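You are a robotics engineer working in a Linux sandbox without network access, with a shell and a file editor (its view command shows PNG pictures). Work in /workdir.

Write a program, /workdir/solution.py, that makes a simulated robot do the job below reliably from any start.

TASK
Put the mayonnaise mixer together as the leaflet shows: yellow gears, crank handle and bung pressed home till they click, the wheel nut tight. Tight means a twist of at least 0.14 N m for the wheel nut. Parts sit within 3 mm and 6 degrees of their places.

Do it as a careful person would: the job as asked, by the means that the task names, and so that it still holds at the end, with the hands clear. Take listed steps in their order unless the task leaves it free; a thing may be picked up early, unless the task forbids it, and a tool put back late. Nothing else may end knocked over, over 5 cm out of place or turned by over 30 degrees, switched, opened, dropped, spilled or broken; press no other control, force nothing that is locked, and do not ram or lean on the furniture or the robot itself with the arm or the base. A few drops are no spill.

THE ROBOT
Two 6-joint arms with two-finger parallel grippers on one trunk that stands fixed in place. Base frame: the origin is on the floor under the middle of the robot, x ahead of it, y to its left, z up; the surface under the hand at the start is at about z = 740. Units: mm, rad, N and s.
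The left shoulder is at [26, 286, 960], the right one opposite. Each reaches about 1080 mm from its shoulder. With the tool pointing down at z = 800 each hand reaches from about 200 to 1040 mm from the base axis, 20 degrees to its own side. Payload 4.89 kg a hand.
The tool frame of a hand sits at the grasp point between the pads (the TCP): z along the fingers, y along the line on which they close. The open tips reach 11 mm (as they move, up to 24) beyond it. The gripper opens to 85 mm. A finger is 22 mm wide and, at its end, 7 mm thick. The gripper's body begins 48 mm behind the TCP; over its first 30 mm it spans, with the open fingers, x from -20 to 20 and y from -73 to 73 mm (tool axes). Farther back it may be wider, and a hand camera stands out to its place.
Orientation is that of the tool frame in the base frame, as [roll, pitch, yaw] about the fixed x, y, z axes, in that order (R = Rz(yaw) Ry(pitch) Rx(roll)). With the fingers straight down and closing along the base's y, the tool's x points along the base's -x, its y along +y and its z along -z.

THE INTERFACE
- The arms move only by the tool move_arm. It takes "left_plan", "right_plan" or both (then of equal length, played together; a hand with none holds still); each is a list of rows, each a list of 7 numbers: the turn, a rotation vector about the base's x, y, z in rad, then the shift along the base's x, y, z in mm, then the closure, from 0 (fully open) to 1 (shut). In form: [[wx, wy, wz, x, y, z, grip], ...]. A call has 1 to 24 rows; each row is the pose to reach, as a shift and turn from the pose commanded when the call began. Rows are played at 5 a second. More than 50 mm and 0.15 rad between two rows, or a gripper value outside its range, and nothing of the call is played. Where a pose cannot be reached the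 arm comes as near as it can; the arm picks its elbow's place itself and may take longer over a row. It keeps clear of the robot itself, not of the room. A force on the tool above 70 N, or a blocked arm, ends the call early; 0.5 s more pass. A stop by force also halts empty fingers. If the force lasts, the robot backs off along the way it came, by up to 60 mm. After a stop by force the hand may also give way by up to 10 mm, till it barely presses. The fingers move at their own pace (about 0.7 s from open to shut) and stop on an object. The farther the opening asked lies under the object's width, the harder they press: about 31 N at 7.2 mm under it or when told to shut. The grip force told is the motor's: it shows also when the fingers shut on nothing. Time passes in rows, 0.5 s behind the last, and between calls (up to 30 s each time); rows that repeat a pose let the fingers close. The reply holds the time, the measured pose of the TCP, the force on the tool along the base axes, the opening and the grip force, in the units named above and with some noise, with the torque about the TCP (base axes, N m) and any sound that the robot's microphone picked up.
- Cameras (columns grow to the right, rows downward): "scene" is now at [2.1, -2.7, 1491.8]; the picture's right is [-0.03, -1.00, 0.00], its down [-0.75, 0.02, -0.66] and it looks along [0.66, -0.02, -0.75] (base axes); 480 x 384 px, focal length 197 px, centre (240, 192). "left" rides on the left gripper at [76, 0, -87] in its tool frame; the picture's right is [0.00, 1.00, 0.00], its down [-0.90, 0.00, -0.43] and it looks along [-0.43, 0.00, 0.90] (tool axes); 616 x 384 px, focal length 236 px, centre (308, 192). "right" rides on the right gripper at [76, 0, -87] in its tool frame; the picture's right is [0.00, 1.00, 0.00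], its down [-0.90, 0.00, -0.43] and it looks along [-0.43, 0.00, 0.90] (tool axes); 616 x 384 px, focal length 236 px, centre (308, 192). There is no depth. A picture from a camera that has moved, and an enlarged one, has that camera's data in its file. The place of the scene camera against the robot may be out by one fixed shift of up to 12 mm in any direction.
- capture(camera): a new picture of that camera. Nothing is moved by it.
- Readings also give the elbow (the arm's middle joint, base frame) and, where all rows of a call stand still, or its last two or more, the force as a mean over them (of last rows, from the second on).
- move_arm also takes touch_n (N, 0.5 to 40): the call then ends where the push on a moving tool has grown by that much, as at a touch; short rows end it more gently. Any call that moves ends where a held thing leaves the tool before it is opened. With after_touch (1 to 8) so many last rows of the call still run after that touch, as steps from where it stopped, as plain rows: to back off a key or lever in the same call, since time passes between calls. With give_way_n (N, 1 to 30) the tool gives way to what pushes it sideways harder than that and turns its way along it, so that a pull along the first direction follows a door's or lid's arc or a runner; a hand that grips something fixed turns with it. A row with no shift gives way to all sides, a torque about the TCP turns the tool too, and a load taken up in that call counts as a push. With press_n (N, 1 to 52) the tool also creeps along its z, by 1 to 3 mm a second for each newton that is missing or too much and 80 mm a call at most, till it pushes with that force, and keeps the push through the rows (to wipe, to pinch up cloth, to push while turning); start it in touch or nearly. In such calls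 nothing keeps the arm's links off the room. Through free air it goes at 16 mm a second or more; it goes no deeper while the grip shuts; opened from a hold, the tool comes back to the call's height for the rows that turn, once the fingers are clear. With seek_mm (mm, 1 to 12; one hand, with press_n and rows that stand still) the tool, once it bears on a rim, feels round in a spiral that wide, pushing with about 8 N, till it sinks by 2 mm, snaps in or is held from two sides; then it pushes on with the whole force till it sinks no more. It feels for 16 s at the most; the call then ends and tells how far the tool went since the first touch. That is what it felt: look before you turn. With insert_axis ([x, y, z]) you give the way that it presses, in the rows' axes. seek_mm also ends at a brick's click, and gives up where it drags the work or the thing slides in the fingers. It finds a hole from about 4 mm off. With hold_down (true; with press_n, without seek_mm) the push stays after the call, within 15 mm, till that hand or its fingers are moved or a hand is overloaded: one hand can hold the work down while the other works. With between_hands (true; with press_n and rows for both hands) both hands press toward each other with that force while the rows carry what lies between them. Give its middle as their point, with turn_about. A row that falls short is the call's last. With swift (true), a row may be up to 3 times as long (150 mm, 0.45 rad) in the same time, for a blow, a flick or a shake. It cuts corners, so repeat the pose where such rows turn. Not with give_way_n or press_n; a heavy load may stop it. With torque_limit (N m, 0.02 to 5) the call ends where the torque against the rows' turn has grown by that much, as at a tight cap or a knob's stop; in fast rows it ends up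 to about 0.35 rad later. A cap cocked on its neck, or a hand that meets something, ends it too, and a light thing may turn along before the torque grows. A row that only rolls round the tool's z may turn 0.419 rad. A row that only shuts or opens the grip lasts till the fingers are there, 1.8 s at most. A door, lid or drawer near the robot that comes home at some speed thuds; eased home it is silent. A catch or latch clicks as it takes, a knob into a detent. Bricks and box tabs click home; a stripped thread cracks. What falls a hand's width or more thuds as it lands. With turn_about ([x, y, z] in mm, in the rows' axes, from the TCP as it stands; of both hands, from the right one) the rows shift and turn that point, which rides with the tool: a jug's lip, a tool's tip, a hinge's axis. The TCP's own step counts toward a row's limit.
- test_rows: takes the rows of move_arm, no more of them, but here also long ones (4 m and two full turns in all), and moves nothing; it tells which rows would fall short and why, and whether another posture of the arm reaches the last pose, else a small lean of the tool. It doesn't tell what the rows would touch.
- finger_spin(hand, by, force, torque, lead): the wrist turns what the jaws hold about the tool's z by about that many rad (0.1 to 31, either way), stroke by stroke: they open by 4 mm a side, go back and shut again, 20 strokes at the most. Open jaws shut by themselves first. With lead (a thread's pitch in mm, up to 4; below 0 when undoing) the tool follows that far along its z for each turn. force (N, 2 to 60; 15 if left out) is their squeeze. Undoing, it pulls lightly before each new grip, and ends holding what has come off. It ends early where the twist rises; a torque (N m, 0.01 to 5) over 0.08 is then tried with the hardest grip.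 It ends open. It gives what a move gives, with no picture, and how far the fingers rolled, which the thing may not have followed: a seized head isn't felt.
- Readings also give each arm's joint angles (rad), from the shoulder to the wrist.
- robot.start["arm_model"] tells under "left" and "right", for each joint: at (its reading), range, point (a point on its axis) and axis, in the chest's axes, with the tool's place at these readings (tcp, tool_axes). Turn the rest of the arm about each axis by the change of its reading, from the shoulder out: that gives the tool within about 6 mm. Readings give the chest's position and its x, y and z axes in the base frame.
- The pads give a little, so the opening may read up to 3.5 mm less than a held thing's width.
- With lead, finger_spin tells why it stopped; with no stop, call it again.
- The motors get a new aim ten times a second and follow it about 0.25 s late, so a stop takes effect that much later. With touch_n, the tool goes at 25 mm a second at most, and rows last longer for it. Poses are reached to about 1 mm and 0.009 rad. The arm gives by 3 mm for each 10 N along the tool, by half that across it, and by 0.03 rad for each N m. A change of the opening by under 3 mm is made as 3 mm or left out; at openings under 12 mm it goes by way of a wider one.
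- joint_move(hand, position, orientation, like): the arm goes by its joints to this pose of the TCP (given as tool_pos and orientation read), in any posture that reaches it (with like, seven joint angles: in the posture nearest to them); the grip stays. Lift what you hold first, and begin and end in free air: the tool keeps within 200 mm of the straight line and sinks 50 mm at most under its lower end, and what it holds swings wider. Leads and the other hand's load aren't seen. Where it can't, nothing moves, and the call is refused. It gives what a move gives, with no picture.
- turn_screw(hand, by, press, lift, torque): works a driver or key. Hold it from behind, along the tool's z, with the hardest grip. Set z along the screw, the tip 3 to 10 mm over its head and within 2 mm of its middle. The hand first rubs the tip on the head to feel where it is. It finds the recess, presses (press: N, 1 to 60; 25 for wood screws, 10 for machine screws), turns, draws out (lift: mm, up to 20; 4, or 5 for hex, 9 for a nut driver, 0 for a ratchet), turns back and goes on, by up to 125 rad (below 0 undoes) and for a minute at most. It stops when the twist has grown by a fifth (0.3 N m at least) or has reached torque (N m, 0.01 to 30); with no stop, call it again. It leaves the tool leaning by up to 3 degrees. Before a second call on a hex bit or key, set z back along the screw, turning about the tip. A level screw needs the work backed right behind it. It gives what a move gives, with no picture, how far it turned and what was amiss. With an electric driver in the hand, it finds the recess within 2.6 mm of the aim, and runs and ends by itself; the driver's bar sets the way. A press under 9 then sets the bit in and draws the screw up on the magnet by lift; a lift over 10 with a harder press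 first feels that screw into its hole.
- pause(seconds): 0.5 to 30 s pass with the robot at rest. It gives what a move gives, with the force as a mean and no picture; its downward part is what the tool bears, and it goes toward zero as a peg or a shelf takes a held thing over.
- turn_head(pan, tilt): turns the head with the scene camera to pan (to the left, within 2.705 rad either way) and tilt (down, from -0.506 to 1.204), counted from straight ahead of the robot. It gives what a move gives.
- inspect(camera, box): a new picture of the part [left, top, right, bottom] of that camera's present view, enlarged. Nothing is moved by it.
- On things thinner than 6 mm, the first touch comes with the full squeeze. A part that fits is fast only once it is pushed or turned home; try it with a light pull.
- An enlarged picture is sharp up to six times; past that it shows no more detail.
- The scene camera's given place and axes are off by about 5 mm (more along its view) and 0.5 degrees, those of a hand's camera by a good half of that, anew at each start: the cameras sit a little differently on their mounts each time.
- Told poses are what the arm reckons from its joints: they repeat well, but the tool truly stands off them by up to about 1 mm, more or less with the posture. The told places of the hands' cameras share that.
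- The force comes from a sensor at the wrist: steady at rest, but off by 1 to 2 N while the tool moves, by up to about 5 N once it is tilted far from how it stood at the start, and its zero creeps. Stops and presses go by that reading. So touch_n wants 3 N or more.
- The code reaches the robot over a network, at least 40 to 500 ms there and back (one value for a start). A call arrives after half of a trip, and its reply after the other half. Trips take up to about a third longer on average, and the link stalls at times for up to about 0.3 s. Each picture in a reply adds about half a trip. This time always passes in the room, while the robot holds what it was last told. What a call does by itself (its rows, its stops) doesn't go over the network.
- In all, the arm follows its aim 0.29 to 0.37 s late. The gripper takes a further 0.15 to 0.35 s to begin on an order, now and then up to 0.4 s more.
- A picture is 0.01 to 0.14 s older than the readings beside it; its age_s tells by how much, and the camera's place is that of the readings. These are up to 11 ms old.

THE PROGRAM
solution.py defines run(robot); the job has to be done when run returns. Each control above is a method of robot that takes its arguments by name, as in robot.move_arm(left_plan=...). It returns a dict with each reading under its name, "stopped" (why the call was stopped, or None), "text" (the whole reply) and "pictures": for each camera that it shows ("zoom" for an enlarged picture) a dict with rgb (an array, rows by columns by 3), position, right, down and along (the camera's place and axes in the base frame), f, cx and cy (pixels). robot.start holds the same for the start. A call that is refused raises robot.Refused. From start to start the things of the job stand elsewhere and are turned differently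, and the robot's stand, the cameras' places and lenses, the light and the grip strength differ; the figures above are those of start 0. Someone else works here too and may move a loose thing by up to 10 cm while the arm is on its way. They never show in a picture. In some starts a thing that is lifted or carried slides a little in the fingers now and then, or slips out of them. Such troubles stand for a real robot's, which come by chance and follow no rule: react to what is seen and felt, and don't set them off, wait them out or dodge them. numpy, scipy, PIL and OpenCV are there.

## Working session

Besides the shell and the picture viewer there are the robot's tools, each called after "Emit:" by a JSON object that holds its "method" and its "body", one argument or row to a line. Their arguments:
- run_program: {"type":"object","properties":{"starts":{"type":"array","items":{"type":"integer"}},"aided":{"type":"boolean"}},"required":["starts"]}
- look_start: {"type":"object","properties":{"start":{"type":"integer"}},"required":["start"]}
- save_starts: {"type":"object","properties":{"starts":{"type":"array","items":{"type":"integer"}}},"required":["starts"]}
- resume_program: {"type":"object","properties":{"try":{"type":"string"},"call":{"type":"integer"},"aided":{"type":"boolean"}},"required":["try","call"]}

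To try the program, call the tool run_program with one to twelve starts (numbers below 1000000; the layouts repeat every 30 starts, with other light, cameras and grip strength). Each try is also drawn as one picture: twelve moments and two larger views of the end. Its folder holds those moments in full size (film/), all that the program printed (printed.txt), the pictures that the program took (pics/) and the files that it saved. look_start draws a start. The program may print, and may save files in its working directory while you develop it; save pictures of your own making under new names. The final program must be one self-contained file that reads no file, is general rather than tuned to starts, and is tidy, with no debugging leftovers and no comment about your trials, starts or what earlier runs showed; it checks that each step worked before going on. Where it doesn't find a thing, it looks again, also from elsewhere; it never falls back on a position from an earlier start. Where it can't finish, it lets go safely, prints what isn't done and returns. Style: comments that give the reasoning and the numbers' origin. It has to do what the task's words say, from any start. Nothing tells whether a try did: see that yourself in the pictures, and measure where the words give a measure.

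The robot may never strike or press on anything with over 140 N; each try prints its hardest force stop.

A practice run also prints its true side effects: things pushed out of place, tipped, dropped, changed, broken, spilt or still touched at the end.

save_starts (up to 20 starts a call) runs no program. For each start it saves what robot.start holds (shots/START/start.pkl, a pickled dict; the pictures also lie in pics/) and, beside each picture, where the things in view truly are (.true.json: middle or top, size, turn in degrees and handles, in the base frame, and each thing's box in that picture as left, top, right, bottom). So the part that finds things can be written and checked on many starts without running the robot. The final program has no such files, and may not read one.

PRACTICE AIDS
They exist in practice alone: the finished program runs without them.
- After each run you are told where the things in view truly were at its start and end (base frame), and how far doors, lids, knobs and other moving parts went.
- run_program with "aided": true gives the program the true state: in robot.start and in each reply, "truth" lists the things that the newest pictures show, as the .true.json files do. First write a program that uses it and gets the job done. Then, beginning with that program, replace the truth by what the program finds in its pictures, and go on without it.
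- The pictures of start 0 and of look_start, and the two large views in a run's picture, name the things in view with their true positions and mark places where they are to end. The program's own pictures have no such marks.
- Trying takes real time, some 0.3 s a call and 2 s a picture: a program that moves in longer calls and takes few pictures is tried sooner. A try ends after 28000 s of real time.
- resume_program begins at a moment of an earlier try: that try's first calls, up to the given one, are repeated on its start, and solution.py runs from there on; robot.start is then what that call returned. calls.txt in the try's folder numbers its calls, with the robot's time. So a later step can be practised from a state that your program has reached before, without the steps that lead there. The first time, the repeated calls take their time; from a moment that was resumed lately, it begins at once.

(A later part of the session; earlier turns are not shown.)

```bash
cd /workdir; sed -n 400,700p src/f_job.py; cat src/g_debug.py; cat dev/inject.py; cat dev/dl.sh
```

```text
        """Looks from two sides how the part lies; tells whether it is near one of the guessed poses."""
        kind, views = thing.kind, []
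        middle = apply(guesses[0], [0, 0, kind.size[1] / 2])
        for heading in (-0.8, 0.8):
            tool = pointing_down(middle + 115 * UP, heading)
            self.travel(hand, tool)
            hand.move(tool)
            views.append(hand.look(middle, 60 + 1.4 * max(kind.size)))
        fits = [freely(views, kind, guess, lean, self.bodies(but=[thing])) for guess in guesses]
        pose, score = max(fits, key=lambda fit: fit[1])
        log("  measure", kind.name, [(round(s, 2), round(np.degrees(tilt_of(p)))) for p, s in fits], apply(pose, [0, 0, kind.size[1] / 2]), middle)  #D
        if score < max(kind.least, 0.4):  # so free a fit agrees that well with a tray's rim
            return False
        thing.pose = pose
        return True

    def grip_anew(self, hand, thing, seat, barred):
        hand.open(thing.kind.width + 18)
        return self.grip(hand, thing, self.best_skew(thing, seat, barred))

    def grip_foot(self, hand, thing, barred):
        """Grips a part that is lying or upside down from above, at its foot; tells whether the fingers hold it."""
        fall, axis = FALLS[thing.kind.name], thing.pose[:3, 2]
        level = np.hypot(*axis[:2])
        # Across a level axis the pads reach 11 mm to either side, and they must end below it.
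        tips = apply(thing.pose, [0, 0, fall.reach - 11 * level]) - 4 * level * UP
        headings = wrap(np.arctan2(axis[1], axis[0]) + np.arange(0, 2 * np.pi, np.pi if level > 0.2 else np.pi / 10))
        grasps = [pointing_down(tips + fingertip(fall.width) * UP, heading) for heading in headings]
        grasp = grasps[self.awkwardness(thing, grasps, fall.width + 14, barred).argmin()]
        hand.open(fall.width + 14)
        hand.move(shifted(grasp, (hand.pose[2, 3] - grasp[2, 3]) * UP))
        if not hand.steer(np.zeros(3), grasp[:3, 3], (30, 0)):  # the tips may meet the floor
            log("  BUMPED", hand.pose[2, 3] - grasp[2, 3])  #D
            if hand.pose[2, 3] > grasp[2, 3] + 3:
                return False
            hand.shift(1.5 * UP)
        hand.open(0)
        log("  foot", hand.opening, hand.pose[:3, 3], round(heading_of(hand.pose), 2))  #D
        if abs(hand.opening - fall.width) > 4 or hand.opening < 1:
            hand.open(fall.width + 14)
            return False
        thing.home = thing.pose
        hand.hold(thing)
        hand.rise(30)
        return True

    def hand_over(self, giver, thing, seat):
        """Holds the part upright in the air, for the other hand to take it from above; gives that hand."""
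        taker = self.other(giver)
        if not self.lid and taker is self.right:  # its camera hasn't been needed so far
            self.park(giver)
            self.calibrate(taker, self.jar)
            self.park(taker)
        # The part's top has to point inward, square to the arm, for the swing to set it upright.
        place = pointing_down([470, -170 * giver.inward, 960])
        self.travel(giver, place)
        heading = giver.inward * (giver.joints[0] - np.copysign(np.pi / 2, thing.held[0, 2]))
        giver.move(pointing_down(place[:3, 3], heading))
        start, posture, tilt = giver.pose, giver.joints, tilt_of(thing.pose)
        giver.swing(start, posture, (tilt / 2, tilt))  # in halves, as the tool may stray only 200 mm from straight
        swung = giver.pose
        try:
            if tilt > 2:  # it has swung up out of the other's reach
                giver.shift(MEETING - thing.pose[:3, 3])
            self.take_from(giver, thing, seat)
            return taker
        finally:
            self.park(taker)
            if tilt > 2:
                giver.move(swung)
            giver.swing(start, posture, (tilt / 2, 0))
            self.park(giver)

    def take_from(self, giver, thing, seat):
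        taker, lay_at, barred = self.other(giver), thing.home[:2, 3], []
        self.things.append(Thing(Kind("hand", [*gripper(giver.opening), WRIST], {}, 0, 0, (0, 0)), giver.pose))
        try:
            for _ in range(3):
                taker.open(WIDE)
                if self.measure(taker, thing, [thing.pose], 0.1) and self.grip_anew(taker, thing, seat, barred):
                    thing.home = pose_of([*lay_at, TRAY], yaw_of(thing.pose))
                    giver.open(min(giver.opening + 20, WIDE))
                    taker.rise(60)
                    return
                barred.append(heading_of(taker.pose))
                self.rise_clear(taker)
            raise Trouble(f"the {thing.kind.name} could not be passed from hand to hand")
        finally:
            self.things.pop()

    # -------------------------------------------------------------- setting in

    def seat_pose(self, kind, seat):
        """Where the part belongs: square to the jar as in the leaflet, but with its teeth in its neighbour's gaps."""
        square = yaw_of((self.lid or self.jar).pose)
        place, yaw = apply(seat.mate.pose, seat.offset), square
        if seat.meshes:
            # As many pitches as the neighbour is turned on from facing this part with a gap, this one turns back.
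            yaw -= wrap((yaw_of(seat.meshes.pose) - square) / GEAR_PITCH - 0.5, 1.0) * kind.likeness
            place[:2] += 0.4 * unit(place[:2] - seat.meshes.pose[:2, 3])  # the play goes to the teeth's favour
        if kind is LID:  # the shafts may lean in their sockets; meet them halfway
            place[:2] += 0.5 * (np.mean([beater.pose[:2, 3] for beater in self.beaters], axis=0)
                                - apply(self.jar.pose, [np.mean(SOCKETS), 0, 0])[:2])
        return pose_of(place, yaw)

    def goal_for(self, thing, seat, heading=None):
        """The part's pose in its seat, turned so that the gripper has most room there, or nearest to the heading."""
        place, kind = self.seat_pose(thing.kind, seat), thing.kind
        places = [place @ again for again in turns_of(kind)]
        tools = [place @ inverse(thing.held) for place in places]
        if heading is None:
            return places[self.awkwardness(thing, tools, kind.width + 10).argmin()]
        return places[np.argmin([abs(heading_of(tool) - heading) for tool in tools])]

    def sight_seat(self, hand, seat):
        """Looks at the seat past the held part, from straight over it: there the arm errs as it will further down."""
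        thing = hand.load
        for _ in range(3):
            place = self.goal_for(thing, seat)
            tool = shifted(place @ inverse(thing.held), (thing.kind.entry + 55) * UP)
            if thing.kind is LID:  # it would hide the jar
                tool = shifted(tool, 110 * self.jar.pose[:3, 1])
            self.travel(hand, tool)
            view = hand.look(place[:3, 3] + 15 * UP, 120 if self.lid else 150)
            move, score = self.fit_mixer(view, 7)
            if score > SEEN:
                self.carry_along(self.jar, move)
                for other in self.beaters if thing.kind is LID else filter(None, (seat.mate, seat.meshes)):
                    self.refine(view, other)
                return
            self.find_mixer(hand)
        raise Trouble("the mixer can't be made out")

    def refine(self, view, thing):
        """Finds where a built-in part has settled within its play, and how it has turned."""
        spin, others = 0.01 if thing.kind.large else thing.kind.likeness / 2, self.bodies(but=[thing])
        move, score = locate([view], [thing.body], thing.pose, (1, 1, 0, 0, 0, spin), others)
        log("  refine", thing.kind.name, round(score, 2), (move @ thing.pose - thing.pose)[:2, 3], round(np.degrees(yaw_of(move)), 1))  #D
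        if score > SEEN:
            thing.pose = move @ thing.pose
            if thing.kind is WHEEL:
                thing.pose = truest_turn(view, WHEEL, thing.pose, others)
                log("  wheel turn", round(np.degrees(yaw_of(thing.pose)), 1), EVIDENCE[0][0], EVIDENCE[0][1:].max())  #D

    def line_up(self, hand, seat):
        """Brings the part upright over its seat and looks that neither it nor the mixer has shifted; gives its goal."""
        thing, kind = hand.load, hand.load.kind
        for _ in range(4):
            place = self.goal_for(thing, seat, heading_of(hand.pose))
            hand.move(shifted(place @ inverse(thing.held), max(thing.height_over(place), kind.entry + 15) * UP))
            hand.steer(thing.held[:3, 3], place[:3, 3], [kind.entry + 12])
            view = hand.look_at_grip(kind)
            steady = self.check_grip(hand, view)
            move, score = self.fit_mixer(view, 3)
            if score > SEEN and apart(move @ place, place) > 1.5:
                self.sight_seat(hand, seat)
            elif steady:
                break
        return self.goal_for(thing, seat, heading_of(hand.pose))

    def set_in(self, hand, thing, seat):
        """Sets the held part into its seat; where it meets a rim, it is lifted and tried a little aside."""
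        kind = thing.kind
        for attempt, (*aside, twist) in enumerate(RETRIES):
            if attempt % 4 < 2:
                self.sight_seat(hand, seat)
            place = self.line_up(hand, seat)
            if seat.meshes and twist:
                hand.shift(np.zeros(3), twist * UP)
            aim = place[:3, 3] + hand.pose[:3, :2] @ aside
            hand.clicked = False
            if hand.steer(thing.held[:3, 3], aim, kind.entry + np.array([7, 4, 2])):
                log("  aim", aside, "miss", hand.pose[:3, :2].T @ (apply(hand.pose, thing.held[:3, 3]) - aim), "tilt", round(np.degrees(tilt_of(hand.pose @ thing.held)), 2), "heading", round(heading_of(hand.pose), 2))  #D
                hand.feel_down(thing.height_over(place) + 4)
            log("  touch", kind.name, round(thing.height_over(place), 1), hand.reply[hand.side + "_wrist_force"])  #D
            if self.push_home(hand, place):
                hand.load, thing.pose = None, place
                return
            log("  MISS")  #D
            hand.rise(max(5.0, kind.entry + 15 - thing.height_over(place)))
        raise Trouble(f"the {kind.name} would not go into its place")

    @staticmethod
    def push_home(hand, place):
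        """Pushes a part that has entered its mate down to its seat; tells whether it is there.

        The click fits take 12 to 20 N; the others only rub. Heights are good to 1 mm, after a slide to
        3 mm. Only the lid, the nut and the click fits can catch that near their seats.
        """
        thing = hand.load
        kind, height = thing.kind, thing.height_over(place)
        if height < -2.5:  # it has gone down beside its mate
            return False
        if height < max(kind.entry - 3, kind.snug):  # else it stands on a rim
            for more in (0, 3, 6, 9):
                if hand.clicked if kind.snug else height < 1.2:
                    break
                hand.press((24 if height < kind.snug else 10) + more)
                before, height = height, thing.height_over(place)
                log("  press", more, round(height, 1), hand.clicked, hand.reply[hand.side + "_wrist_force"])  #D
                if height < -3.5 or height > max(3.0, before - 1):  # it slides in the fingers, or is stuck
                    break
        return hand.clicked or height < (1.6 if kind.snug or kind in (LID, NUT) else 4.5)

    # -------------------------------------------------------------- making fast

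    def finish(self, hand, thing):
        """Makes fast the part that was set in, and lets it go; tells whether it then sits in its place."""
        kind = thing.kind
        if kind is NUT and not self.tighten(hand, thing):
            return False
        hand.open(kind.width + 10)
        hand.rise(70)
        if kind.snug and not hand.clicked:
            self.press_on_top(hand, thing)
        if not self.in_place(hand, thing):
            return False
        if kind.snug and not hand.clicked:
            raise Trouble(f"the {kind.name} did not click")
        return True

    def tighten(self, hand, nut):
        """Runs the nut down its thread; tells whether it came tight at the thread's end."""
        start, rolled = hand.pose[:3, 3], 0.0
        while rolled < 2 * np.pi * (THREAD + 3):
            rolled += hand.spin(13, TIGHT)
            if hand.stopped:
                break
            # The open fingers follow it down, to keep their whole bite.
            hand.shift(start - min(THREAD, rolled / (2 * np.pi)) * UP - hand.pose[:3, 3], touch_n=6)
        if hand.stopped and "twist" in hand.stopped and rolled > 2 * np.pi * (THREAD - 2):
            nut.pose = shifted(nut.pose, -THREAD * UP)
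            return True
        log("  NOTTIGHT", rolled)  #D
        if hand.stopped:  # it jams, so it went on askew: off with it, to be set on anew
            hand.spin(-min(rolled + 1, 30), 2 * TIGHT)
            hand.feel_down(6)
        hand.open(NUT.width + 10)
        return False

    @staticmethod
    def press_on_top(hand, thing):
        """Clicks a part home with the shut fingertips, where the grip was too weak for it."""
        log("  NOCLICK")  #D
        top = apply(thing.pose, [0, 0, thing.kind.size[1]])
        hand.open(0)
        hand.steer([0, 0, fingertip(0)], top, thing.kind.entry + np.array([12, 4]))
        hand.feel_down(thing.kind.entry + 8)
        for force in (28, 38):
            if not hand.clicked and hand.pose[2, 3] - fingertip(0) > top[2] - 3.5:  # else it isn't there
                hand.press(force)
                log("  top press", force, hand.pose[2, 3] - fingertip(0) - top[2], hand.clicked)  #D
        hand.rise(60)
        hand.open(thing.kind.width + 10)

    def in_place(self, hand, thing):
        """Looks whether the part sits where it belongs, from up to three sides.

        If it doesn't but is seen near there, it is given the place where it stands instead.
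        """
        kind, heading = thing.kind, heading_of(hand.pose)
        spin, sights = 0.05 if kind.large else kind.likeness / 2, []
        for aside in (0, 1, -1):
            if aside:
                self.travel(hand, pointing_down(thing.middle + 100 * UP, np.clip(heading, -1, 1) + aside))
            view = hand.look(thing.middle, 130)
            move, score = self.fit_mixer(view, 6)
            if score > SEEN:
                self.carry_along(self.jar, move)
                thing.pose = move @ thing.pose
            move, score = locate([view], [thing.body], thing.pose, (1.2, 1.2, 8, 0.08, 0.08, spin),
                                 self.bodies(but=[thing]))
            pose = move @ thing.pose
            log("  result", kind.name, round(score, 2), (pose - thing.pose)[:3, 3], "tilt", round(np.degrees(tilt_of(pose)), 1), "yaw", round(np.degrees(yaw_of(move)), 1), "t", hand.reply["time_s"])  #D
            # One view tells the height to 2.5 mm; the touch has told it better, so this looks for gross faults.
            if score > SEEN and np.linalg.norm((pose - thing.pose)[:3, 3]) < 4.5 and tilt_of(pose) < 0.1:
                self.refine(view, thing)
                return True
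            sights.append((score, pose))
        log("  NOTINPLACE")  #D
        score, pose = max(sights, key=lambda sight: sight[0])
        if score > kind.least:
            thing.pose = pose_of(pose[:3, 3], yaw_of(pose))
        return False


def run(robot):
    job = Job(robot)
    JOB[:] = [job]  #D
    try:
        job.assemble()
    except (Trouble, Slipped, robot.Refused) as trouble:
        print(f"Stopped: {trouble}. Not done: {', '.join(job.steps) or 'taking the hands away'}.")
        try:
            job.withdraw()
        except (Trouble, Slipped, robot.Refused) as trouble:
            print(f"The hands could not be taken away: {trouble}.")
    finally:  #D
        save_views()  #D
import pickle  #D
np.set_printoptions(precision=2, suppress=True, linewidth=200, legacy="1.25")  #D
VIEWS = []  #D
def log(*a):  #D
    with open("log.txt", "a") as f: print(*a, file=f)  #D
def keep_view(view, picture, hand):  #D
    VIEWS.append(dict(pic={k: v for k, v in picture.items() if k != "rgb"}, tool=hand.pose, opening=hand.opening, mount=hand.mount, load=hand.load and (hand.load.kind.name, hand.load.held), things=[(t.kind.name, t.pose, t.seated) for t in JOB[0].things]))  #D
    log("    #%d" % (len(VIEWS) - 1))  #D
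def save_views():  #D
    pickle.dump(VIEWS, open("views.pkl", "wb"))  #D
EVIDENCE = []  #D
JOB = []  #D


# ---------------------------------------------------------------- drops in the true order (practice only)
PLANS = [("first beater", "wheel nut", "needle"), ("first gear", "crank handle", "dripper"), ("second beater", "crank wheel", "bung")]
STATE = {"done": set()}
_set_in = Job.set_in
def set_in(job, hand, thing, seat):
    if "rng" not in STATE:
        seed = int(abs(job.left.robot.start["left_tool_pos"][0] * 1000)); STATE["rng"] = np.random.default_rng(seed)
        STATE["plan"] = PLANS[int(STATE["rng"].integers(3))]; log("PLAN", STATE["plan"])
    rng, step = STATE["rng"], job.steps[0]
    if step in STATE["plan"] and step not in STATE["done"]:
        STATE["done"].add(step)
        centre = np.array([660, 310 if hand is job.left else -320])
        way = unit(np.array([*(centre - thing.home[:2, 3]), 0.0]))
        flat = thing.kind in (GEAR, WHEEL, NUT)
        hand.shift((110 if flat else 60) * UP)
        a = rng.uniform(0, 2 * np.pi)
        twist = rng.uniform(0.3, 0.9) * np.array([np.cos(a), np.sin(a), 0])
        if flat: twist = hand.pose[:3, 1] * 0 + 1.15 * np.array([0, -1.0, 0])
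        hand.shift(35 * way + 10 * UP, twist)
        log("  INJECT drop", step, thing.pose[:3, 3])
        at = thing.pose
        hand.open(WIDE); hand.play([np.zeros(6)] * 4)
        hand.move(pointing_down(hand.pose[:3, 3] + 60 * UP, 0))
        thing.pose = at
        raise Slipped("injected")
    _set_in(job, hand, thing, seat)
Job.set_in = set_in
for r in runs/$1_*; do echo == $r; awk '/INJECT|SLIPPED/{p=1} p{print} /result/{p=0}' $r/log.txt | grep -E 'INJECT|measure|foot|BUMP|calib|! |pre |gripped|MISS|result|touch|WIDTH|NOT|SLID' | grep -v snap | cut -c1-${2:-150}; done
```

```bash
cd /workdir; ls runs | tail -20; tail -30 runs/022_start126*/log.txt | cut -c1-260; cat runs/022_start126*/printed.txt | tail; tail -12 runs/022_start126*/calls.txt | cut -c1-400
```

```text
018_start120
018_start121
018_start122
018_start123
018_start124
018_start125
019_start126
019_start127
019_start128
019_start129
019_start130
019_start131
020_start120
021_start127
022_start126
022_start127
022_start128
022_start131
022_start132
022_start133
  refine crank wheel 0.66 [0.21 0.07] 0.0
  wheel turn 57.1 0.6011734558992838 0.47844764993847955
WHEEL NUT
    #92
  confirm wheel nut 0.65 [ 0.32 -0.54 -0.  ] 0.0 
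    #93
  pre 0.65 [ 0.29 -0.25] 0.0 heading -0.0 off [-0.39 -0.52  0.07]
    #94
  gripped 0.74 23.2 [-0.48  0.13 29.29] 25.5
  INJECT drop wheel nut [ 694.26 -332.68  912.03]
    ! right  ['heard: thud'] [ 667.5 -332.9  923.3] 85.2 t 667.5
  SLIPPED [ 694.26 -332.68  912.03]
    #95
  confirm wheel nut 0.05 [-9.45 -8.28 -0.  ] 0.2 
    #96
    #97
    #98
    #99
    #100
    #101
    #102
  finds wheel nut [(0.84, array([ 649., -332.])), (0.44, array([ 514., -413.])), (0.44, array([ 806., -390.]))]
  finds wheel nut [(0.67, array([ 652., -392.])), (0.65, array([ 654., -339.])), (0.65, array([ 515., -417.]))]
  finds wheel nut [(0.85, array([ 648., -332.])), (0.41, array([ 798., -277.])), (0.4, array([ 515., -413.]))]
    #103
    #104
  measure wheel nut [(0.59, 179), (0.52, 4), (0.27, 99), (0.19, 89), (0.52, 4)] [ 648.59 -332.17  750.67] [ 648.34 -332.13  751.5 ]
  foot 23.2 [ 648.9 -332.1  776.3] -1.01
  swing right [ 405.9   64.4 1197.6] [-0.27  0.96 -0.02] [ 0.   -0.02 -1.  ] [ 0.27  0.02  0.    1.93  1.52  0.02 -1.99] [65.0, -411.0, 1385.1] 743.5
    ! right  ['heard: thud'] [ 621.7 -295.5  845.4] 33.2 t 776.3
Stopped: it found no way there; nothing moved. Not done: wheel nut, crank handle, bung, dripper, needle.
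372 743.5 s joint_move
373 745.0 s move_arm
374 746.1 s move_arm
375 751.8 s move_arm
376 757.4 s move_arm
377 763.1 s move_arm
378 768.8 s move_arm
379 773.3 s move_arm
380 774.8 s move_arm
381 776.3 s move_arm
382 778.0 s move_arm
383 782.6 s move_arm
```

```bash
cd /workdir; bash dev/dl.sh 022 170; cat dev/arm.py
```

```text
== runs/022_start126
  INJECT drop first beater [532.31 289.69 863.24]
    ! left  ['heard: thud'] [586.4 306.5 935.1] 85.2 t 106.4
  measure beater [(0.7, 90), (0.56, 92), (0.22, 96), (0.09, 93), (0.0, 90), (0.0, 90), (0.0, 90), (0.0, 90), (0.43, 85), (0.56, 91)] [616.54 330.2  757.31] [617.29 328.01
  foot 8.0 [579.8 312.9 777.4] 0.44
calib right [-1.44 -4.4  -4.28] [0.39 1.92 1.31] [0.26 1.41] 0.22
  measure beater [(0.48, 1)] [ 399.64  -83.83 1238.96] [ 400.49  -82.4  1241.91]
  pre 0.55 [ 0.58 -0.62] -60.7 heading -0.2 off [-0.86 -0.12 -0.14]
  gripped 0.42 8.0 [-0.85 -1.79 91.85] 25.4
  touch beater -2.3 [-0.4, -0.5, 3.2]
  result beater 0.56 [-0.14 -0.16  0.7 ] tilt 0.4 yaw 1.3 t 297.3
  INJECT drop wheel nut [ 694.26 -332.68  912.03]
    ! right  ['heard: thud'] [ 667.5 -332.9  923.3] 85.2 t 667.5
  measure wheel nut [(0.59, 179), (0.52, 4), (0.27, 99), (0.19, 89), (0.52, 4)] [ 648.59 -332.17  750.67] [ 648.34 -332.13  751.5 ]
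  foot 23.2 [ 648.9 -332.1  776.3] -1.01
    ! right  ['heard: thud'] [ 621.7 -295.5  845.4] 33.2 t 776.3
== runs/022_start127
  INJECT drop first gear [ 559.62 -318.5   914.38]
    ! right  ['heard: thud'] [ 529.4 -318.7  927.6] 85.1 t 290.7
  pre 0.66 [0.38 0.06] 32.6 heading -0.04 off [-0.04 -0.07 -0.74]
  gripped 0.69 20.0 [ 0.13  0.24 32.69] 36.7
  grip 0.46 0.64 [ 0.1   0.    0.    0.09 -0.01 -0.36] [ 0.1   0.1   0.05 -0.01  0.01  7.31] SLID
  touch yellow gear 0.9 [0.7, 0.0, 0.7]
  result yellow gear 0.68 [ 0.57 -0.12  0.63] tilt 1.0 yaw -0.2 t 343.6
  pre 0.73 [0.34 0.98] 0.1 heading 0.0 off [-0.74  1.13 -0.02]
  gripped 0.65 23.2 [ 0.28  0.37 28.89] 36.4
  touch wheel nut -0.0 [0.1, 0.4, -0.2]
    ! right the twist at the wrist rose to the torque asked for [] [513.   82.6 893.9] 34.7 t 671.0
  result wheel nut 0.68 [ 0.48 -0.05 -0.98] tilt 1.1 yaw 0.0 t 675.9
  INJECT drop crank handle [ 570.69 -339.9   855.22]
  measure crank handle [(0.77, 89), (0.31, 15), (0.28, 166), (0.41, 90)] [ 556.22 -356.52  752.78] [ 556.32 -356.38  752.46]
  foot 15.7 [ 541.  -355.7  772. ] -0.09
  measure crank handle [(0.7, 3)] [ 401.81   82.32 1209.73] [ 401.05   82.67 1210.72]
  pre 0.71 [ 0.25 -0.3 ] 150.5 heading -0.78 off [-0.43 -0.01 -0.78]
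  gripped 0.62 17.3 [-0.19 -0.58 38.94] 37.2
  touch crank handle -0.2 [0.0, 0.0, 1.6]
  result crank handle 0.74 [0.05 0.08 0.5 ] tilt 0.3 yaw -0.0 t 873.0
  INJECT drop dripper [ 736.66 -240.61  857.  ]
    ! right  ['heard: thud'] [ 698.2 -246.4  910.1] 84.8 t 949.9
  measure dripper [(0.81, 69), (0.3, 176), (0.12, 120)] [ 694.55 -274.34  759.25] [ 693.98 -273.07  759.66]
  BUMPED 70.98970001506609
  measure dripper [(0.8, 69), (0.18, 78), (0.28, 171), (0.14, 118)] [ 694.58 -274.21  759.74] [ 692.07 -270.5   759.66]
  BUMPED 70.67968287622978
  measure dripper [(0.81, 69), (0.29, 170), (0.14, 122)] [ 694.6  -274.22  759.49] [ 691.5  -269.81  759.66]
  BUMPED 71.15530798661246
  measure dripper [(0.81, 69), (0.17, 76), (0.27, 179), (0.14, 125)] [ 694.5  -274.18  759.51] [ 691.63 -269.82  759.66]
  BUMPED 71.0164790296576
== runs/022_start128
  INJECT drop first beater [516.67 410.49 877.96]
    ! left  ['heard: thud'] [559.8 466.7 936.1] 85.3 t 102.4
  measure beater [(0.72, 90), (0.58, 90), (0.0, 90), (0.0, 90), (0.53, 90)] [595.07 425.67 758.21] [595.48 426.78 756.83]
  BUMPED 27.218893483872307
  measure beater [(0.7, 90), (0.57, 89), (0.31, 91), (0.0, 90), (0.0, 90), (0.4, 60), (0.56, 89)] [595.17 425.61 757.34] [596.92 426.24 756.83]
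  BUMPED 28.178587561371387
  measure beater [(0.71, 90), (0.58, 90), (0.29, 83), (0.0, 90), (0.43, 88), (0.57, 90)] [595.   425.94 757.84] [596.9  425.81 756.83]
  BUMPED 28.071797018558755
  measure beater [(0.72, 91), (0.57, 91), (0.0, 90), (0.38, 87), (0.28, 96), (0.0, 90), (0.39, 85), (0.58, 91)] [595.1  425.67 757.77] [596.79 426.2  756.83]
  BUMPED 27.624439890326926
== runs/022_start131
  INJECT drop second beater [632.74 346.13 850.16]
    ! left  ['heard: thud'] [614.  370.8 937.1] 85.3 t 163.5
  measure beater [(0.43, 89), (0.4, 91), (0.32, 77), (0.41, 86), (0.32, 101), (0.4, 78), (0.15, 120), (0.4, 91)] [568.9  314.57 758.18] [570.62 313.04 756.83]
  foot 8.0 [598.9 342.  776.7] 0.73
calib right [-0.03 -5.14 -0.43] [-0.87 -1.13 -0.17] [ 1.04 -1.71] 0.23
  measure beater [(0.59, 0)] [ 402.2   -82.93 1228.53] [ 402.51  -80.55 1237.24]
  pre 0.57 [1.9  0.96] -152.0 heading 0.58 off [-2.09  0.59 -0.13]
  gripped 0.61 8.0 [ 1.44 -0.23 95.17] 31.3
  touch beater -4.2 [1.7, 1.3, 0.3]
  MISS
  grip 0.61 0.69 [-0.22 -0.21  0.    0.14 -0.14  0.26] [ 0.39 -0.21 -5.47  0.14 -2.86  0.61] SLID
  touch beater -1.5 [-0.7, 0.0, 0.6]
  result beater 0.67 [-0.21 -0.04  0.58] tilt 0.6 yaw -0.1 t 408.0
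  INJECT drop crank wheel [ 690.05 -319.61  913.07]
    ! right  ['heard: thud'] [ 659.9 -319.   926.7] 85.3 t 726.5
  measure crank wheel [(0.73, 10), (0.64, 170), (0.66, 170)] [ 673.48 -297.14  760.09] [ 674.89 -296.19  755.  ]
  pre 0.66 [0.23 0.28] -97.5 heading 1.09 off [-0.24 -0.33  0.01]
  gripped 0.68 21.6 [-0.26 -0.26 33.31] 30.8
  touch crank wheel 0.4 [0.6, 0.2, 0.8]
  result crank wheel 0.65 [-0.16 -0.07  0.18] tilt 0.5 yaw -0.2 t 831.9
  INJECT drop bung [ 799.23 -416.03  853.41]
    ! right  ['heard: thud'] [ 800.2 -441.   882.4] 85.3 t 1144.0
  measure bung [(0.74, 91), (0.35, 88), (0.42, 94), (0.28, 105)] [ 735.88 -341.19  752.5 ] [ 735.41 -340.89  753.  ]
  foot 11.2 [ 746.  -353.2  772.8] -0.84
  measure bung [(0.8, 1)] [ 400.8    81.66 1219.73] [ 402.24   82.36 1219.75]
  pre 0.78 [0.47 0.41] 149.9 heading -0.78 off [0.13 0.59 0.82]
  gripped 0.61 17.2 [-0.67  0.01 38.17] 30.9
  touch bung 4.2 [-0.8, 1.2, -0.5]
  result bung 0.89 [-0.04 -0.18 -0.26] tilt 0.2 yaw -0.0 t 1297.2
== runs/022_start132
  INJECT drop second beater [566.28 206.57 868.66]
    ! left  ['heard: thud'] [587.4 266.1 935.7] 85.2 t 141.9
  measure beater [(0.54, 89), (0.45, 93), (0.29, 63), (0.24, 63), (0.31, 101), (0.3, 94), (0.45, 93)] [572.65 183.91 759.03] [572.72 183.85 756.83]
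  foot 7.9 [581.1 223.3 777.4] 1.35
calib right [ 1.42 -2.45 -0.35] [-3.47  2.54  0.87] [0.05 2.09] 0.26
  measure beater [(0.17, 7)] [ 395.81  -85.62 1240.96] [ 401.52  -82.15 1235.34]
  measure beater [(0.21, 10)] [ 397.71  -89.49 1233.16] [ 401.52  -82.15 1235.34]
  measure beater [(0.19, 8)] [ 396.08  -86.85 1242.21] [ 401.52  -82.15 1235.34]
== runs/022_start133
  INJECT drop second beater [584.12 292.56 875.74]
    ! left  ['heard: thud'] [632.3 342.5 936.3] 85.2 t 150.0
  measure beater [(0.67, 91), (0.58, 93), (0.34, 88), (0.33, 90), (0.22, 90), (0.27, 87), (0.19, 92), (0.58, 93)] [577.52 292.69 757.38] [577.76 292.61 756.83]
  foot 8.1 [601.3 325.7 778.1] 0.96
calib right [1.51 4.6  1.85] [-2.29  0.35 -0.16] [0.7  0.65] 0.3
  measure beater [(0.53, 2)] [ 402.19  -82.74 1251.3 ] [ 402.36  -82.27 1248.67]
  pre 0.59 [-0.4  -0.59] -58.3 heading 0.54 off [ 0.87 -0.54  0.52]
  gripped 0.59 8.1 [-0.92 -0.3  91.51] 26.0
  grip 0.42 0.6 [ 0.23 -0.29  0.01  0.05  0.03  0.76] [-0.63 -0.41  3.31  0.    0.54  5.31] SLID
  touch beater -1.2 [0.1, -0.6, 1.5]
  result beater 0.7 [ 0.03  0.09 -0.21] tilt 0.2 yaw 0.3 t 340.9
  INJECT drop crank wheel [ 704.96 -315.38  913.67]
    ! right  ['heard: thud'] [ 674.5 -314.9  926.8] 85.2 t 575.1
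  measure crank wheel [(0.69, 177), (0.24, 12), (0.24, 9)] [ 760.03 -350.02  752.99] [ 759.75 -349.48  755.  ]
  foot 64.5 [ 760.1 -349.9  772.4] -0.11
  measure crank wheel [(0.55, 5)] [ 398.52    1.91 1187.75] [ 399.17   -0.12 1180.97]
  pre 0.62 [ 0.56 -0.22] -113.1 heading -1.62 off [0.23 0.35 0.08]
  gripped 0.64 21.7 [ 0.13 -0.07 33.27] 25.4
  grip 0.09 0.56 [ 0.03 -0.02 -0.    0.    0.01  0.1 ] [ 0.73  0.34  6.55  0.1   1.5  -4.71] SLID
  touch crank wheel -0.6 [-0.6, 0.1, 1.5]
  result crank wheel 0.58 [-0.12  0.12  0.43] tilt 0.1 yaw 0.1 t 737.8
  INJECT drop bung [ 789.39 -446.01  858.19]
    ! right  ['heard: thud'] [ 783.2 -417.4  883.2] 85.2 t 1023.0
  measure bung [(0.75, 90), (0.36, 104), (0.33, 110), (0.31, 168), (0.34, 109)] [ 710.04 -302.94  752.49] [ 709.61 -302.92  753.  ]
  foot 11.2 [ 724.8 -299.6  772.4] 0.23
  measure bung [(0.81, 2)] [ 400.8    83.3  1217.42] [ 401.22   83.69 1218.01]
  pre 0.68 [0.77 0.07] 150.1 heading -0.78 off [-0.02  0.5   0.21]
  gripped 0.58 17.1 [-0.2  0.3 39. ] 25.9
  touch bung 7.1 [-0.5, 0.8, 1.0]
  result bung 0.84 [0.59 0.22 0.33] tilt 1.0 yaw 0.0 t 1150.7
import pickle,numpy as np,sys
sys.path.insert(0,'/workdir/dev')
from vt import *
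st=pickle.load(open('/workdir/shots/0/start.pkl','rb'))
AM=st['arm_model']
if __name__=='__main__':
    print(AM['right'])
def fk(side,q,pts=False):
    m=AM[side]; T=np.eye(4); P=[]
    for k in range(7):
        a=np.array(m['axis'][k]); p=np.array(m['point'][k]); P.append(apply(T,p)+[0,0,960])
        R=turn(a*(q[k]-m['at'][k])); T=T@pose_of(p-R@p,axes=R)
    tool=T@pose_of(m['tcp'],axes=Rotation.from_matrix(np.array(m['tool_axes']).T).as_matrix()); tool[2,3]+=960
    return (tool,P) if pts else tool
def iks(side,goal,n=60):
    r=np.array(AM[side]['range']); out=[]; rng=np.random.default_rng(0)
    full=lambda q:np.insert(q,2,0)
    for _ in range(n):
        def f(q):
            T=fk(side,full(q)); return np.concatenate([(T[:3,3]-goal[:3,3])/200,turn_between(goal,T)])
        s=least_squares(f,rng.uniform(-3,3,6),method='lm',max_nfev=300)
        q=full(s.x); q=(q-r[:,0])%(2*np.pi)+r[:,0]; q[2]=0
        if s.cost<1e-6 and (q<=r[:,1]).all() and all(np.abs(q-o).max()>.05 for o in out): out.append(q)
    return out
```

```bash
cd /workdir; grep -h -E "swing|foot" runs/022_start133/log.txt runs/021_start127/log.txt runs/022_start126/log.txt | cut -c1-220; grep -n "joint_move" runs/022_start126/calls.txt; python dev/arm.py
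```

```text
  foot 8.1 [601.3 325.7 778.1] 0.96
  swing left [ 425.7    2.9 1033.5] [-0.18 -0.69 -0.7 ] [-0.19 -0.68  0.71] [0.27 0.03 0.   2.02 2.06 0.78 1.57] [71.8, 410.0, 1385.0] 267.8
  swing left [ 408.2  -63.2 1207.6] [-0.26 -0.97  0.02] [-0.    0.02  1.  ] [ 0.26  0.02  0.    2.    1.94 -0.02  1.48] [68.0, 411.1, 1384.9] 269.7
  swing left [ 425.5    3.3 1033.4] [-0.19 -0.69 -0.7 ] [-0.19 -0.67  0.72] [0.26 0.04 0.   2.02 2.05 0.77 1.56] [71.9, 409.0, 1384.9] 304.6
  swing left [470.6 170.2 959.7] [-0.   -0.01 -1.  ] [-0.27 -0.96  0.01] [0.26 0.03 0.   2.02 2.06 1.56 1.56] [72.0, 410.1, 1385.0] 306.5
  foot 64.5 [ 760.1 -349.9  772.4] -0.11
  swing right [ 406.3   63.7 1195.6] [-0.26  0.96 -0.03] [-0.01  0.03  1.  ] [0.27 0.03 0.   2.01 1.98 0.03 1.51] [68.9, -409.9, 1385.2] 653.5
  swing right [ 466.6 -156.8 1444. ] [-0.02  0.05  1.  ] [ 0.26 -0.96  0.06] [ 0.27  0.04  0.    2.02  2.06 -1.51  1.57] [73.1, -409.0, 1385.1] 656.2
  swing right [ 406.9   63.6 1195.4] [-0.26  0.96 -0.02] [-0.01  0.02  1.  ] [0.27 0.03 0.   2.01 1.97 0.02 1.5 ] [70.1, -410.0, 1385.0] 704.4
  swing right [ 469.7 -170.4  960.3] [ 0.  0. -1.] [-0.26  0.96  0.  ] [0.26 0.03 0.   2.02 2.06 1.57 1.57] [70.8, -410.0, 1384.9] 707.1
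  foot 11.2 [ 724.8 -299.6  772.4] 0.23
  swing right [ 424.6   -4.2 1030.8] [-0.18  0.68 -0.71] [-0.18  0.68  0.71] [0.27 0.03 0.   2.02 2.06 0.79 1.58] [71.9, -410.0, 1384.8] 1080.1
  swing right [ 406.3   64.5 1202.8] [-0.26  0.96  0.  ] [ 0. -0.  1.] [ 0.27  0.03  0.    2.01  1.98 -0.    1.52] [70.1, -410.0, 1385.1] 1082.1
  swing right [ 425.    -4.1 1031.3] [-0.19  0.69 -0.7 ] [-0.18  0.68  0.71] [0.26 0.04 0.   2.02 2.05 0.78 1.57] [72.8, -409.0, 1385.0] 1118.5
  swing right [ 470.2 -169.9  960.4] [-0. -0. -1.] [-0.26  0.97 -0.  ] [0.27 0.04 0.   2.02 2.05 1.57 1.57] [72.8, -409.0, 1385.0] 1120.4
  swing right [ 434.5  -37.5 1002.9] [-0.15  0.54 -0.83] [ 0.21 -0.8  -0.56] [ 0.27  0.04  0.    2.02  2.05  0.97 -1.56] [73.0, -409.0, 1385.1] 14.7
  swing right [ 411.1   48.  1114.8] [-0.24  0.9  -0.36] [ 0.09 -0.35 -0.93] [ 0.27  0.04  0.    2.02  2.05  0.37 -1.57] [71.9, -409.1, 1385.0] 16.4
  swing right [ 434.3  -37.8 1002.6] [-0.15  0.55 -0.82] [ 0.21 -0.79 -0.57] [ 0.26  0.04  0.    2.02  2.05  0.96 -1.57] [73.0, -409.0, 1385.1] 47.9
  swing right [ 470.4 -169.6  959.5] [-0.01  0.   -1.  ] [ 0.26 -0.97 -0.  ] [ 0.27  0.04  0.    2.02  2.05  1.57 -1.57] [74.1, -409.1, 1384.9] 49.6
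  swing right [ 434.4  -37.4 1003.4] [-0.15  0.54 -0.83] [-0.21  0.8   0.56] [0.27 0.03 0.   2.02 2.05 0.97 1.58] [72.1, -409.1, 1385.0] 65.3
  swing right [ 411.3   48.  1116.2] [-0.24  0.9  -0.36] [-0.09  0.35  0.93] [0.27 0.03 0.   2.02 2.06 0.37 1.59] [71.0, -410.1, 1385.0] 67.0
  swing right [ 434.   -38.1 1003.3] [-0.15  0.55 -0.82] [-0.21  0.8   0.57] [0.26 0.03 0.   2.02 2.05 0.97 1.57] [71.0, -410.0, 1385.0] 94.5
  swing right [ 470.1 -170.   960.8] [-0.  0. -1.] [-0.26  0.97  0.  ] [0.26 0.03 0.   2.02 2.05 1.57 1.57] [72.1, -409.9, 1385.0] 96.2
  swing right [ 425.1   -4.  1031.1] [-0.19  0.68 -0.71] [ 0.19 -0.68 -0.71] [ 0.27  0.04  0.    2.02  2.05  0.78 -1.57] [73.2, -409.1, 1384.9] 112.3
  swing right [ 406.3   64.  1203.6] [-0.26  0.96  0.01] [ 0.    0.01 -1.  ] [ 0.27  0.05  0.    2.04  2.18 -0.01 -1.48] [78.0, -408.0, 1385.0] 114.3
  swing right [ 425.4   -4.2 1031.4] [-0.19  0.68 -0.71] [ 0.19 -0.68 -0.71] [ 0.27  0.04  0.    2.02  2.05  0.79 -1.58] [73.1, -409.0, 1385.0] 145.5
  swing right [ 470.5 -170.1  960.4] [-0.  0. -1.] [ 0.27 -0.96 -0.  ] [ 0.26  0.04  0.    2.02  2.05  1.57 -1.58] [71.9, -408.9, 1385.1] 147.4
  swing right [ 425.2   -4.9 1031.6] [-0.18  0.68 -0.71] [-0.19  0.68  0.71] [0.27 0.03 0.   2.02 2.06 0.79 1.57] [71.0, -410.1, 1385.2] 164.3
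  swing right [ 406.7   63.4 1202. ] [-0.26  0.97  0.  ] [ 0. -0.  1.] [0.26 0.03 0.   2.02 2.05 0.   1.56] [71.0, -410.1, 1385.2] 166.2
  swing right [ 425.8   -5.1 1031.1] [-0.19  0.68 -0.71] [-0.19  0.68  0.71] [0.26 0.04 0.   2.02 2.05 0.78 1.56] [73.1, -409.0, 1384.9] 196.1
  swing right [ 470.  -170.3  960.3] [-0.  0. -1.] [-0.27  0.96  0.  ] [0.26 0.03 0.   2.02 2.05 1.57 1.56] [72.1, -410.1, 1385.0] 198.0
  swing right [ 411.6   45.8 1109.1] [-0.23  0.89 -0.39] [ 0.1  -0.37 -0.92] [ 0.27  0.03  0.    2.03  2.08  0.4  -1.55] [70.8, -410.0, 1385.0] 215.3
  swing right [ 425.6   -4.7 1372.6] [-0.18  0.68  0.71] [-0.18  0.69 -0.71] [ 0.27  0.03  0.    2.02  2.05 -0.79 -1.58] [70.8, -410.0, 1385.0] 217.7
  swing right [ 412.2   45.7 1108.3] [-0.23  0.89 -0.38] [ 0.1  -0.37 -0.92] [ 0.26  0.04  0.    2.03  2.08  0.39 -1.56] [72.1, -409.0, 1385.1] 252.2
  swing right [ 470.2 -170.   959.3] [ 0.  0. -1.] [ 0.27 -0.96 -0.  ] [ 0.26  0.03  0.    2.03  2.06  1.57 -1.58] [72.2, -410.0, 1385.1] 254.6
  swing right [ 411.8   46.6 1108.8] [-0.24  0.89 -0.38] [-0.1   0.37  0.92] [0.27 0.04 0.   2.02 2.06 0.39 1.57] [72.9, -408.8, 1385.0] 271.6
  swing right [ 425.    -4.1 1372.7] [-0.19  0.69  0.7 ] [ 0.18 -0.68  0.71] [ 0.26  0.03  0.    2.02  2.06 -0.78  1.57] [72.1, -410.1, 1385.1] 273.9
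  swing right [ 411.8   46.3 1109.3] [-0.24  0.89 -0.38] [-0.1   0.37  0.92] [0.27 0.04 0.   2.02 2.05 0.39 1.57] [73.0, -408.9, 1384.8] 308.1
  swing right [ 470.  -169.9  960.3] [-0.  0. -1.] [-0.27  0.96  0.  ] [0.26 0.03 0.   2.02 2.06 1.57 1.56] [71.1, -409.8, 1385.0] 310.4
  swing right [ 407.9   62.8 1202.6] [-0.26  0.97  0.  ] [ 0.01  0.   -1.  ] [ 0.26  0.02  0.    2.    1.89  0.   -1.71] [66.2, -410.8, 1385.0] 327.9
  swing right [ 470.  -170.6 1444. ] [-0.  0.  1.] [-0.25  0.97 -0.  ] [ 0.26  0.03  0.    2.02  2.06 -1.57 -1.58] [72.0, -410.0, 1384.9] 330.7
  swing right [ 408.2   62.7 1202.5] [-0.26  0.97  0.01] [ 0.    0.01 -1.  ] [ 0.26  0.03  0.    2.01  1.95 -0.01 -1.66] [68.9, -410.1, 1385.1] 366.9
  swing right [ 470.1 -170.3  959.8] [-0.    0.01 -1.  ] [ 0.27 -0.96 -0.01] [ 0.26  0.03  0.    2.02  2.05  1.56 -1.58] [71.0, -409.9, 1385.0] 369.6
  swing right [ 406.6   63.8 1200.2] [-0.26  0.97 -0.01] [-0.01  0.01  1.  ] [0.27 0.03 0.   2.01 1.99 0.01 1.52] [68.8, -410.1, 1385.0] 386.7
  swing right [ 469.4 -167.3 1444.1] [-0.    0.01  1.  ] [ 0.25 -0.97  0.01] [ 0.26  0.04  0.    2.02  2.06 -1.56  1.56] [72.1, -408.9, 1385.1] 389.5
  swing right [ 407.2   64.3 1200.3] [-0.26  0.97 -0.  ] [-0.01  0.    1.  ] [0.27 0.03 0.   2.   1.95 0.   1.48] [69.0, -410.0, 1385.0] 425.2
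  swing right [ 470.3 -170.3  959.9] [ 0. -0. -1.] [-0.27  0.96 -0.  ] [0.27 0.03 0.   2.02 2.06 1.57 1.56] [72.1, -410.1, 1385.0] 428.0
  swing left [ 433.8   37.9 1002.6] [-0.14 -0.54 -0.83] [ 0.22  0.8  -0.56] [ 0.27  0.03  0.    2.02  2.06  0.97 -1.57] [71.0, 409.8, 1385.0] 444.2
  swing left [ 410.8  -47.1 1115.3] [-0.24 -0.9  -0.36] [ 0.1   0.35 -0.93] [ 0.26  0.03  0.    2.02  2.06  0.37 -1.58] [71.0, 409.8, 1385.0] 445.9
  swing left [ 434.1   37.8 1002.9] [-0.15 -0.55 -0.82] [ 0.22  0.79 -0.57] [ 0.26  0.04  0.    2.02  2.05  0.97 -1.58] [72.0, 409.1, 1385.1] 473.7
  swing left [470.3 170.5 960.1] [ 0. -0. -1.] [ 0.27  0.96 -0.  ] [ 0.26  0.03  0.    2.02  2.06  1.57 -1.58] [71.1, 410.0, 1385.2] 475.4
  swing left [ 434.3   37.8 1002.2] [-0.15 -0.54 -0.83] [-0.22 -0.8   0.56] [0.27 0.04 0.   2.02 2.05 0.98 1.57] [73.0, 409.1, 1385.0] 491.2
  swing left [ 411.1  -47.9 1114.9] [-0.25 -0.9  -0.36] [-0.1  -0.35  0.93] [0.27 0.04 0.   2.02 2.04 0.37 1.56] [72.0, 408.8, 1384.9] 492.9
  swing left [ 434.2   37.8 1002.3] [-0.15 -0.55 -0.82] [-0.22 -0.79  0.57] [0.26 0.04 0.   2.02 2.05 0.96 1.56] [73.1, 408.8, 1385.0] 520.5
  swing left [470.1 170.2 960.2] [-0.01  0.   -1.  ] [-0.26 -0.96  0.  ] [0.26 0.04 0.   2.02 2.04 1.57 1.57] [73.1, 408.8, 1385.0] 522.2
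  swing left [ 425.1    4.9 1030.9] [-0.19 -0.68 -0.71] [ 0.19  0.68 -0.7 ] [ 0.27  0.03  0.    2.02  2.05  0.79 -1.58] [72.2, 410.0, 1384.9] 538.4
  swing left [ 407.5  -63.3 1202. ] [-0.26 -0.97 -0.  ] [ 0.  0. -1.] [ 0.26  0.02  0.    2.    1.91  0.01 -1.69] [67.0, 411.1, 1384.9] 540.3
  swing left [ 426.2    5.5 1030.6] [-0.19 -0.68 -0.7 ] [ 0.19  0.68 -0.71] [ 0.26  0.04  0.    2.02  2.05  0.78 -1.58] [72.9, 409.0, 1385.1] 571.4
  swing left [470.3 170.4 960. ] [ 0.   -0.01 -1.  ] [ 0.27  0.96 -0.  ] [ 0.26  0.03  0.    2.03  2.06  1.57 -1.58] [71.0, 410.0, 1385.0] 573.4
  swing left [ 426.     5.8 1031.1] [-0.18 -0.68 -0.71] [-0.19 -0.69  0.7 ] [0.27 0.03 0.   2.02 2.06 0.79 1.58] [71.0, 410.0, 1385.1] 590.5
  swing left [ 408.3  -63.2 1201.8] [-0.26 -0.97 -0.  ] [-0. -0.  1.] [0.26 0.03 0.   2.   1.95 0.01 1.49] [69.0, 409.9, 1385.3] 592.4
  swing left [ 426.3    6.  1031. ] [-0.18 -0.69 -0.7 ] [-0.19 -0.68  0.71] [0.26 0.04 0.   2.02 2.06 0.78 1.56] [71.9, 410.1, 1384.9] 620.0
  swing left [470.2 170.3 959.6] [-0. -0. -1.] [-0.26 -0.97  0.  ] [0.26 0.04 0.   2.02 2.06 1.57 1.57] [71.9, 410.1, 1384.9] 621.9
  swing left [ 412.5  -46.  1109.5] [-0.24 -0.89 -0.38] [ 0.1   0.37 -0.92] [ 0.27  0.04  0.    2.02  2.05  0.39 -1.58] [72.9, 409.1, 1385.0] 639.1
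  swing left [ 426.2    5.3 1373.1] [-0.19 -0.68  0.7 ] [-0.19 -0.68 -0.71] [ 0.26  0.03  0.    2.02  2.06 -0.78 -1.57] [72.1, 410.1, 1385.0] 641.5
  swing left [ 411.9  -45.4 1110. ] [-0.24 -0.89 -0.38] [ 0.1   0.37 -0.93] [ 0.26  0.03  0.    2.02  2.05  0.39 -1.58] [71.9, 409.1, 1385.1] 676.0
  swing left [470.2 169.7 960.4] [-0. -0. -1.] [ 0.26  0.96 -0.  ] [ 0.26  0.04  0.    2.02  2.05  1.57 -1.57] [73.1, 408.9, 1384.8] 678.4
  swing left [ 412.7  -45.2 1109.4] [-0.24 -0.89 -0.39] [-0.1  -0.38  0.92] [0.26 0.03 0.   2.02 2.05 0.4  1.58] [72.0, 410.1, 1385.0] 695.3
  swing left [ 425.8    5.4 1373.1] [-0.19 -0.68  0.71] [0.18 0.68 0.71] [ 0.26  0.04  0.    2.02  2.06 -0.79  1.57] [73.0, 409.0, 1385.0] 697.7
  swing left [ 412.8  -45.4 1109.4] [-0.24 -0.89 -0.38] [-0.1  -0.37  0.92] [0.26 0.04 0.   2.02 2.05 0.39 1.57] [73.1, 408.9, 1385.0] 731.6
  swing left [470.2 170.4 960.3] [-0.01 -0.   -1.  ] [-0.26 -0.97  0.  ] [0.26 0.04 0.   2.02 2.05 1.57 1.57] [73.1, 408.9, 1385.0] 734.0
  swing left [ 406.2  -63.6 1201.4] [-0.26 -0.96 -0.  ] [-0.01 -0.    1.  ] [0.27 0.01 0.   1.95 1.63 0.   1.23] [62.0, 411.9, 1384.8] 750.0
  swing left [ 469.4  168.9 1444. ] [-0.   -0.01  1.  ] [0.26 0.97 0.01] [ 0.27  0.04  0.    2.02  2.06 -1.57  1.57] [73.1, 408.9, 1384.9] 752.8
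  swing left [ 406.8  -63.8 1201.5] [-0.26 -0.97 -0.  ] [-0.01  0.    1.  ] [0.27 0.01 0.   1.98 1.76 0.   1.33] [64.0, 412.1, 1385.0] 788.5
  swing left [470.  170.2 960.2] [-0. -0. -1.] [-0.26 -0.96  0.  ] [0.26 0.03 0.   2.02 2.05 1.57 1.57] [72.1, 410.1, 1385.1] 791.3
  swing left [ 407.3  -62.5 1201.4] [-0.26 -0.97 -0.  ] [-0.    0.01 -1.  ] [ 0.26  0.04  0.    2.03  2.1   0.01 -1.53] [72.9, 408.9, 1385.0] 808.5
  swing left [ 470.9  169.8 1444. ] [-0. -0.  1.] [-0.26 -0.96 -0.  ] [ 0.26  0.04  0.    2.02  2.06 -1.57 -1.57] [72.9, 408.9, 1385.0] 811.4
  swing left [ 407.1  -62.7 1202. ] [-0.26 -0.97 -0.  ] [ 0.  0. -1.] [ 0.26  0.03  0.    2.02  2.05 -0.   -1.57] [70.9, 409.8, 1385.1] 847.1
  swing left [470.3 170.4 959.7] [-0.   -0.01 -1.  ] [ 0.26  0.97 -0.01] [ 0.26  0.03  0.    2.02  2.06  1.56 -1.57] [71.9, 410.2, 1385.2] 849.9
  foot 8.0 [579.8 312.9 777.4] 0.44
  swing left [ 425.4    6.  1031.2] [-0.18 -0.68 -0.71] [ 0.19  0.68 -0.7 ] [ 0.26  0.03  0.    2.02  2.06  0.79 -1.57] [71.0, 410.1, 1385.0] 225.6
  swing left [ 406.1  -62.9 1201.4] [-0.26 -0.96 -0.01] [ 0.01  0.01 -1.  ] [ 0.26  0.01  0.    1.95  1.63  0.01 -1.91] [62.1, 412.1, 1385.1] 227.6
  swing left [ 425.3    5.6 1031.4] [-0.19 -0.68 -0.7 ] [ 0.19  0.68 -0.71] [ 0.26  0.03  0.    2.02  2.05  0.78 -1.58] [71.9, 410.1, 1384.9] 264.4
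  swing left [469.4 169.8 960.2] [-0.01 -0.   -1.  ] [ 0.26  0.96 -0.  ] [ 0.26  0.04  0.    2.02  2.05  1.57 -1.57] [73.0, 408.8, 1385.0] 266.4
  foot 23.2 [ 648.9 -332.1  776.3] -1.01
  swing right [ 405.9   64.4 1197.6] [-0.27  0.96 -0.02] [ 0.   -0.02 -1.  ] [ 0.27  0.02  0.    1.93  1.52  0.02 -1.99] [65.0, -411.0, 1385.1] 743.5
95:95 225.6 s joint_move
96:96 227.6 s joint_move
116:116 264.4 s joint_move
117:117 266.4 s joint_move
372:372 743.5 s joint_move
{'at': [-0.09564, 0.2323, 0.0, 1.43187, 1.6633, 1.57219, -0.09669], 'range': [[-2.96706, 2.96706], [-1.65806, 1.95477], [0.0, 0.0], [0.03491, 2.86234], [-1.15192, 4.76475], [-2.96706, 2.96706], [-3.05433, 3.05433]], 'point': [[60.0, -420.0, 0.0], [73.2, -282.6, 0.0], [73.2, -282.6, 0.0], [158.1, -422.4, 413.6], [546.6, -459.7, 377.0], [558.7, -333.2, 377.0], [658.2, -342.9, 276.9]], 'axis': [[0.0, 0.0, 1.0], [0.0955, 0.9954, 0.0], [0.0, 0.0, 0.0], [0.0955, 0.9954, 0.0], [-0.0955, -0.9954, 0.0], [-0.9954, 0.0955, 0.0009], [-0.001, -0.0012, -1.0]], 'slides': [False, False, False, False, False, False, False], 'tcp': [658.0, -343.1, 134.9], 'tool_axes': [[-1.0, -0.001, 0.001], [-0.001, 1.0, -0.0012], [-0.001, -0.0012, -1.0]]}
```

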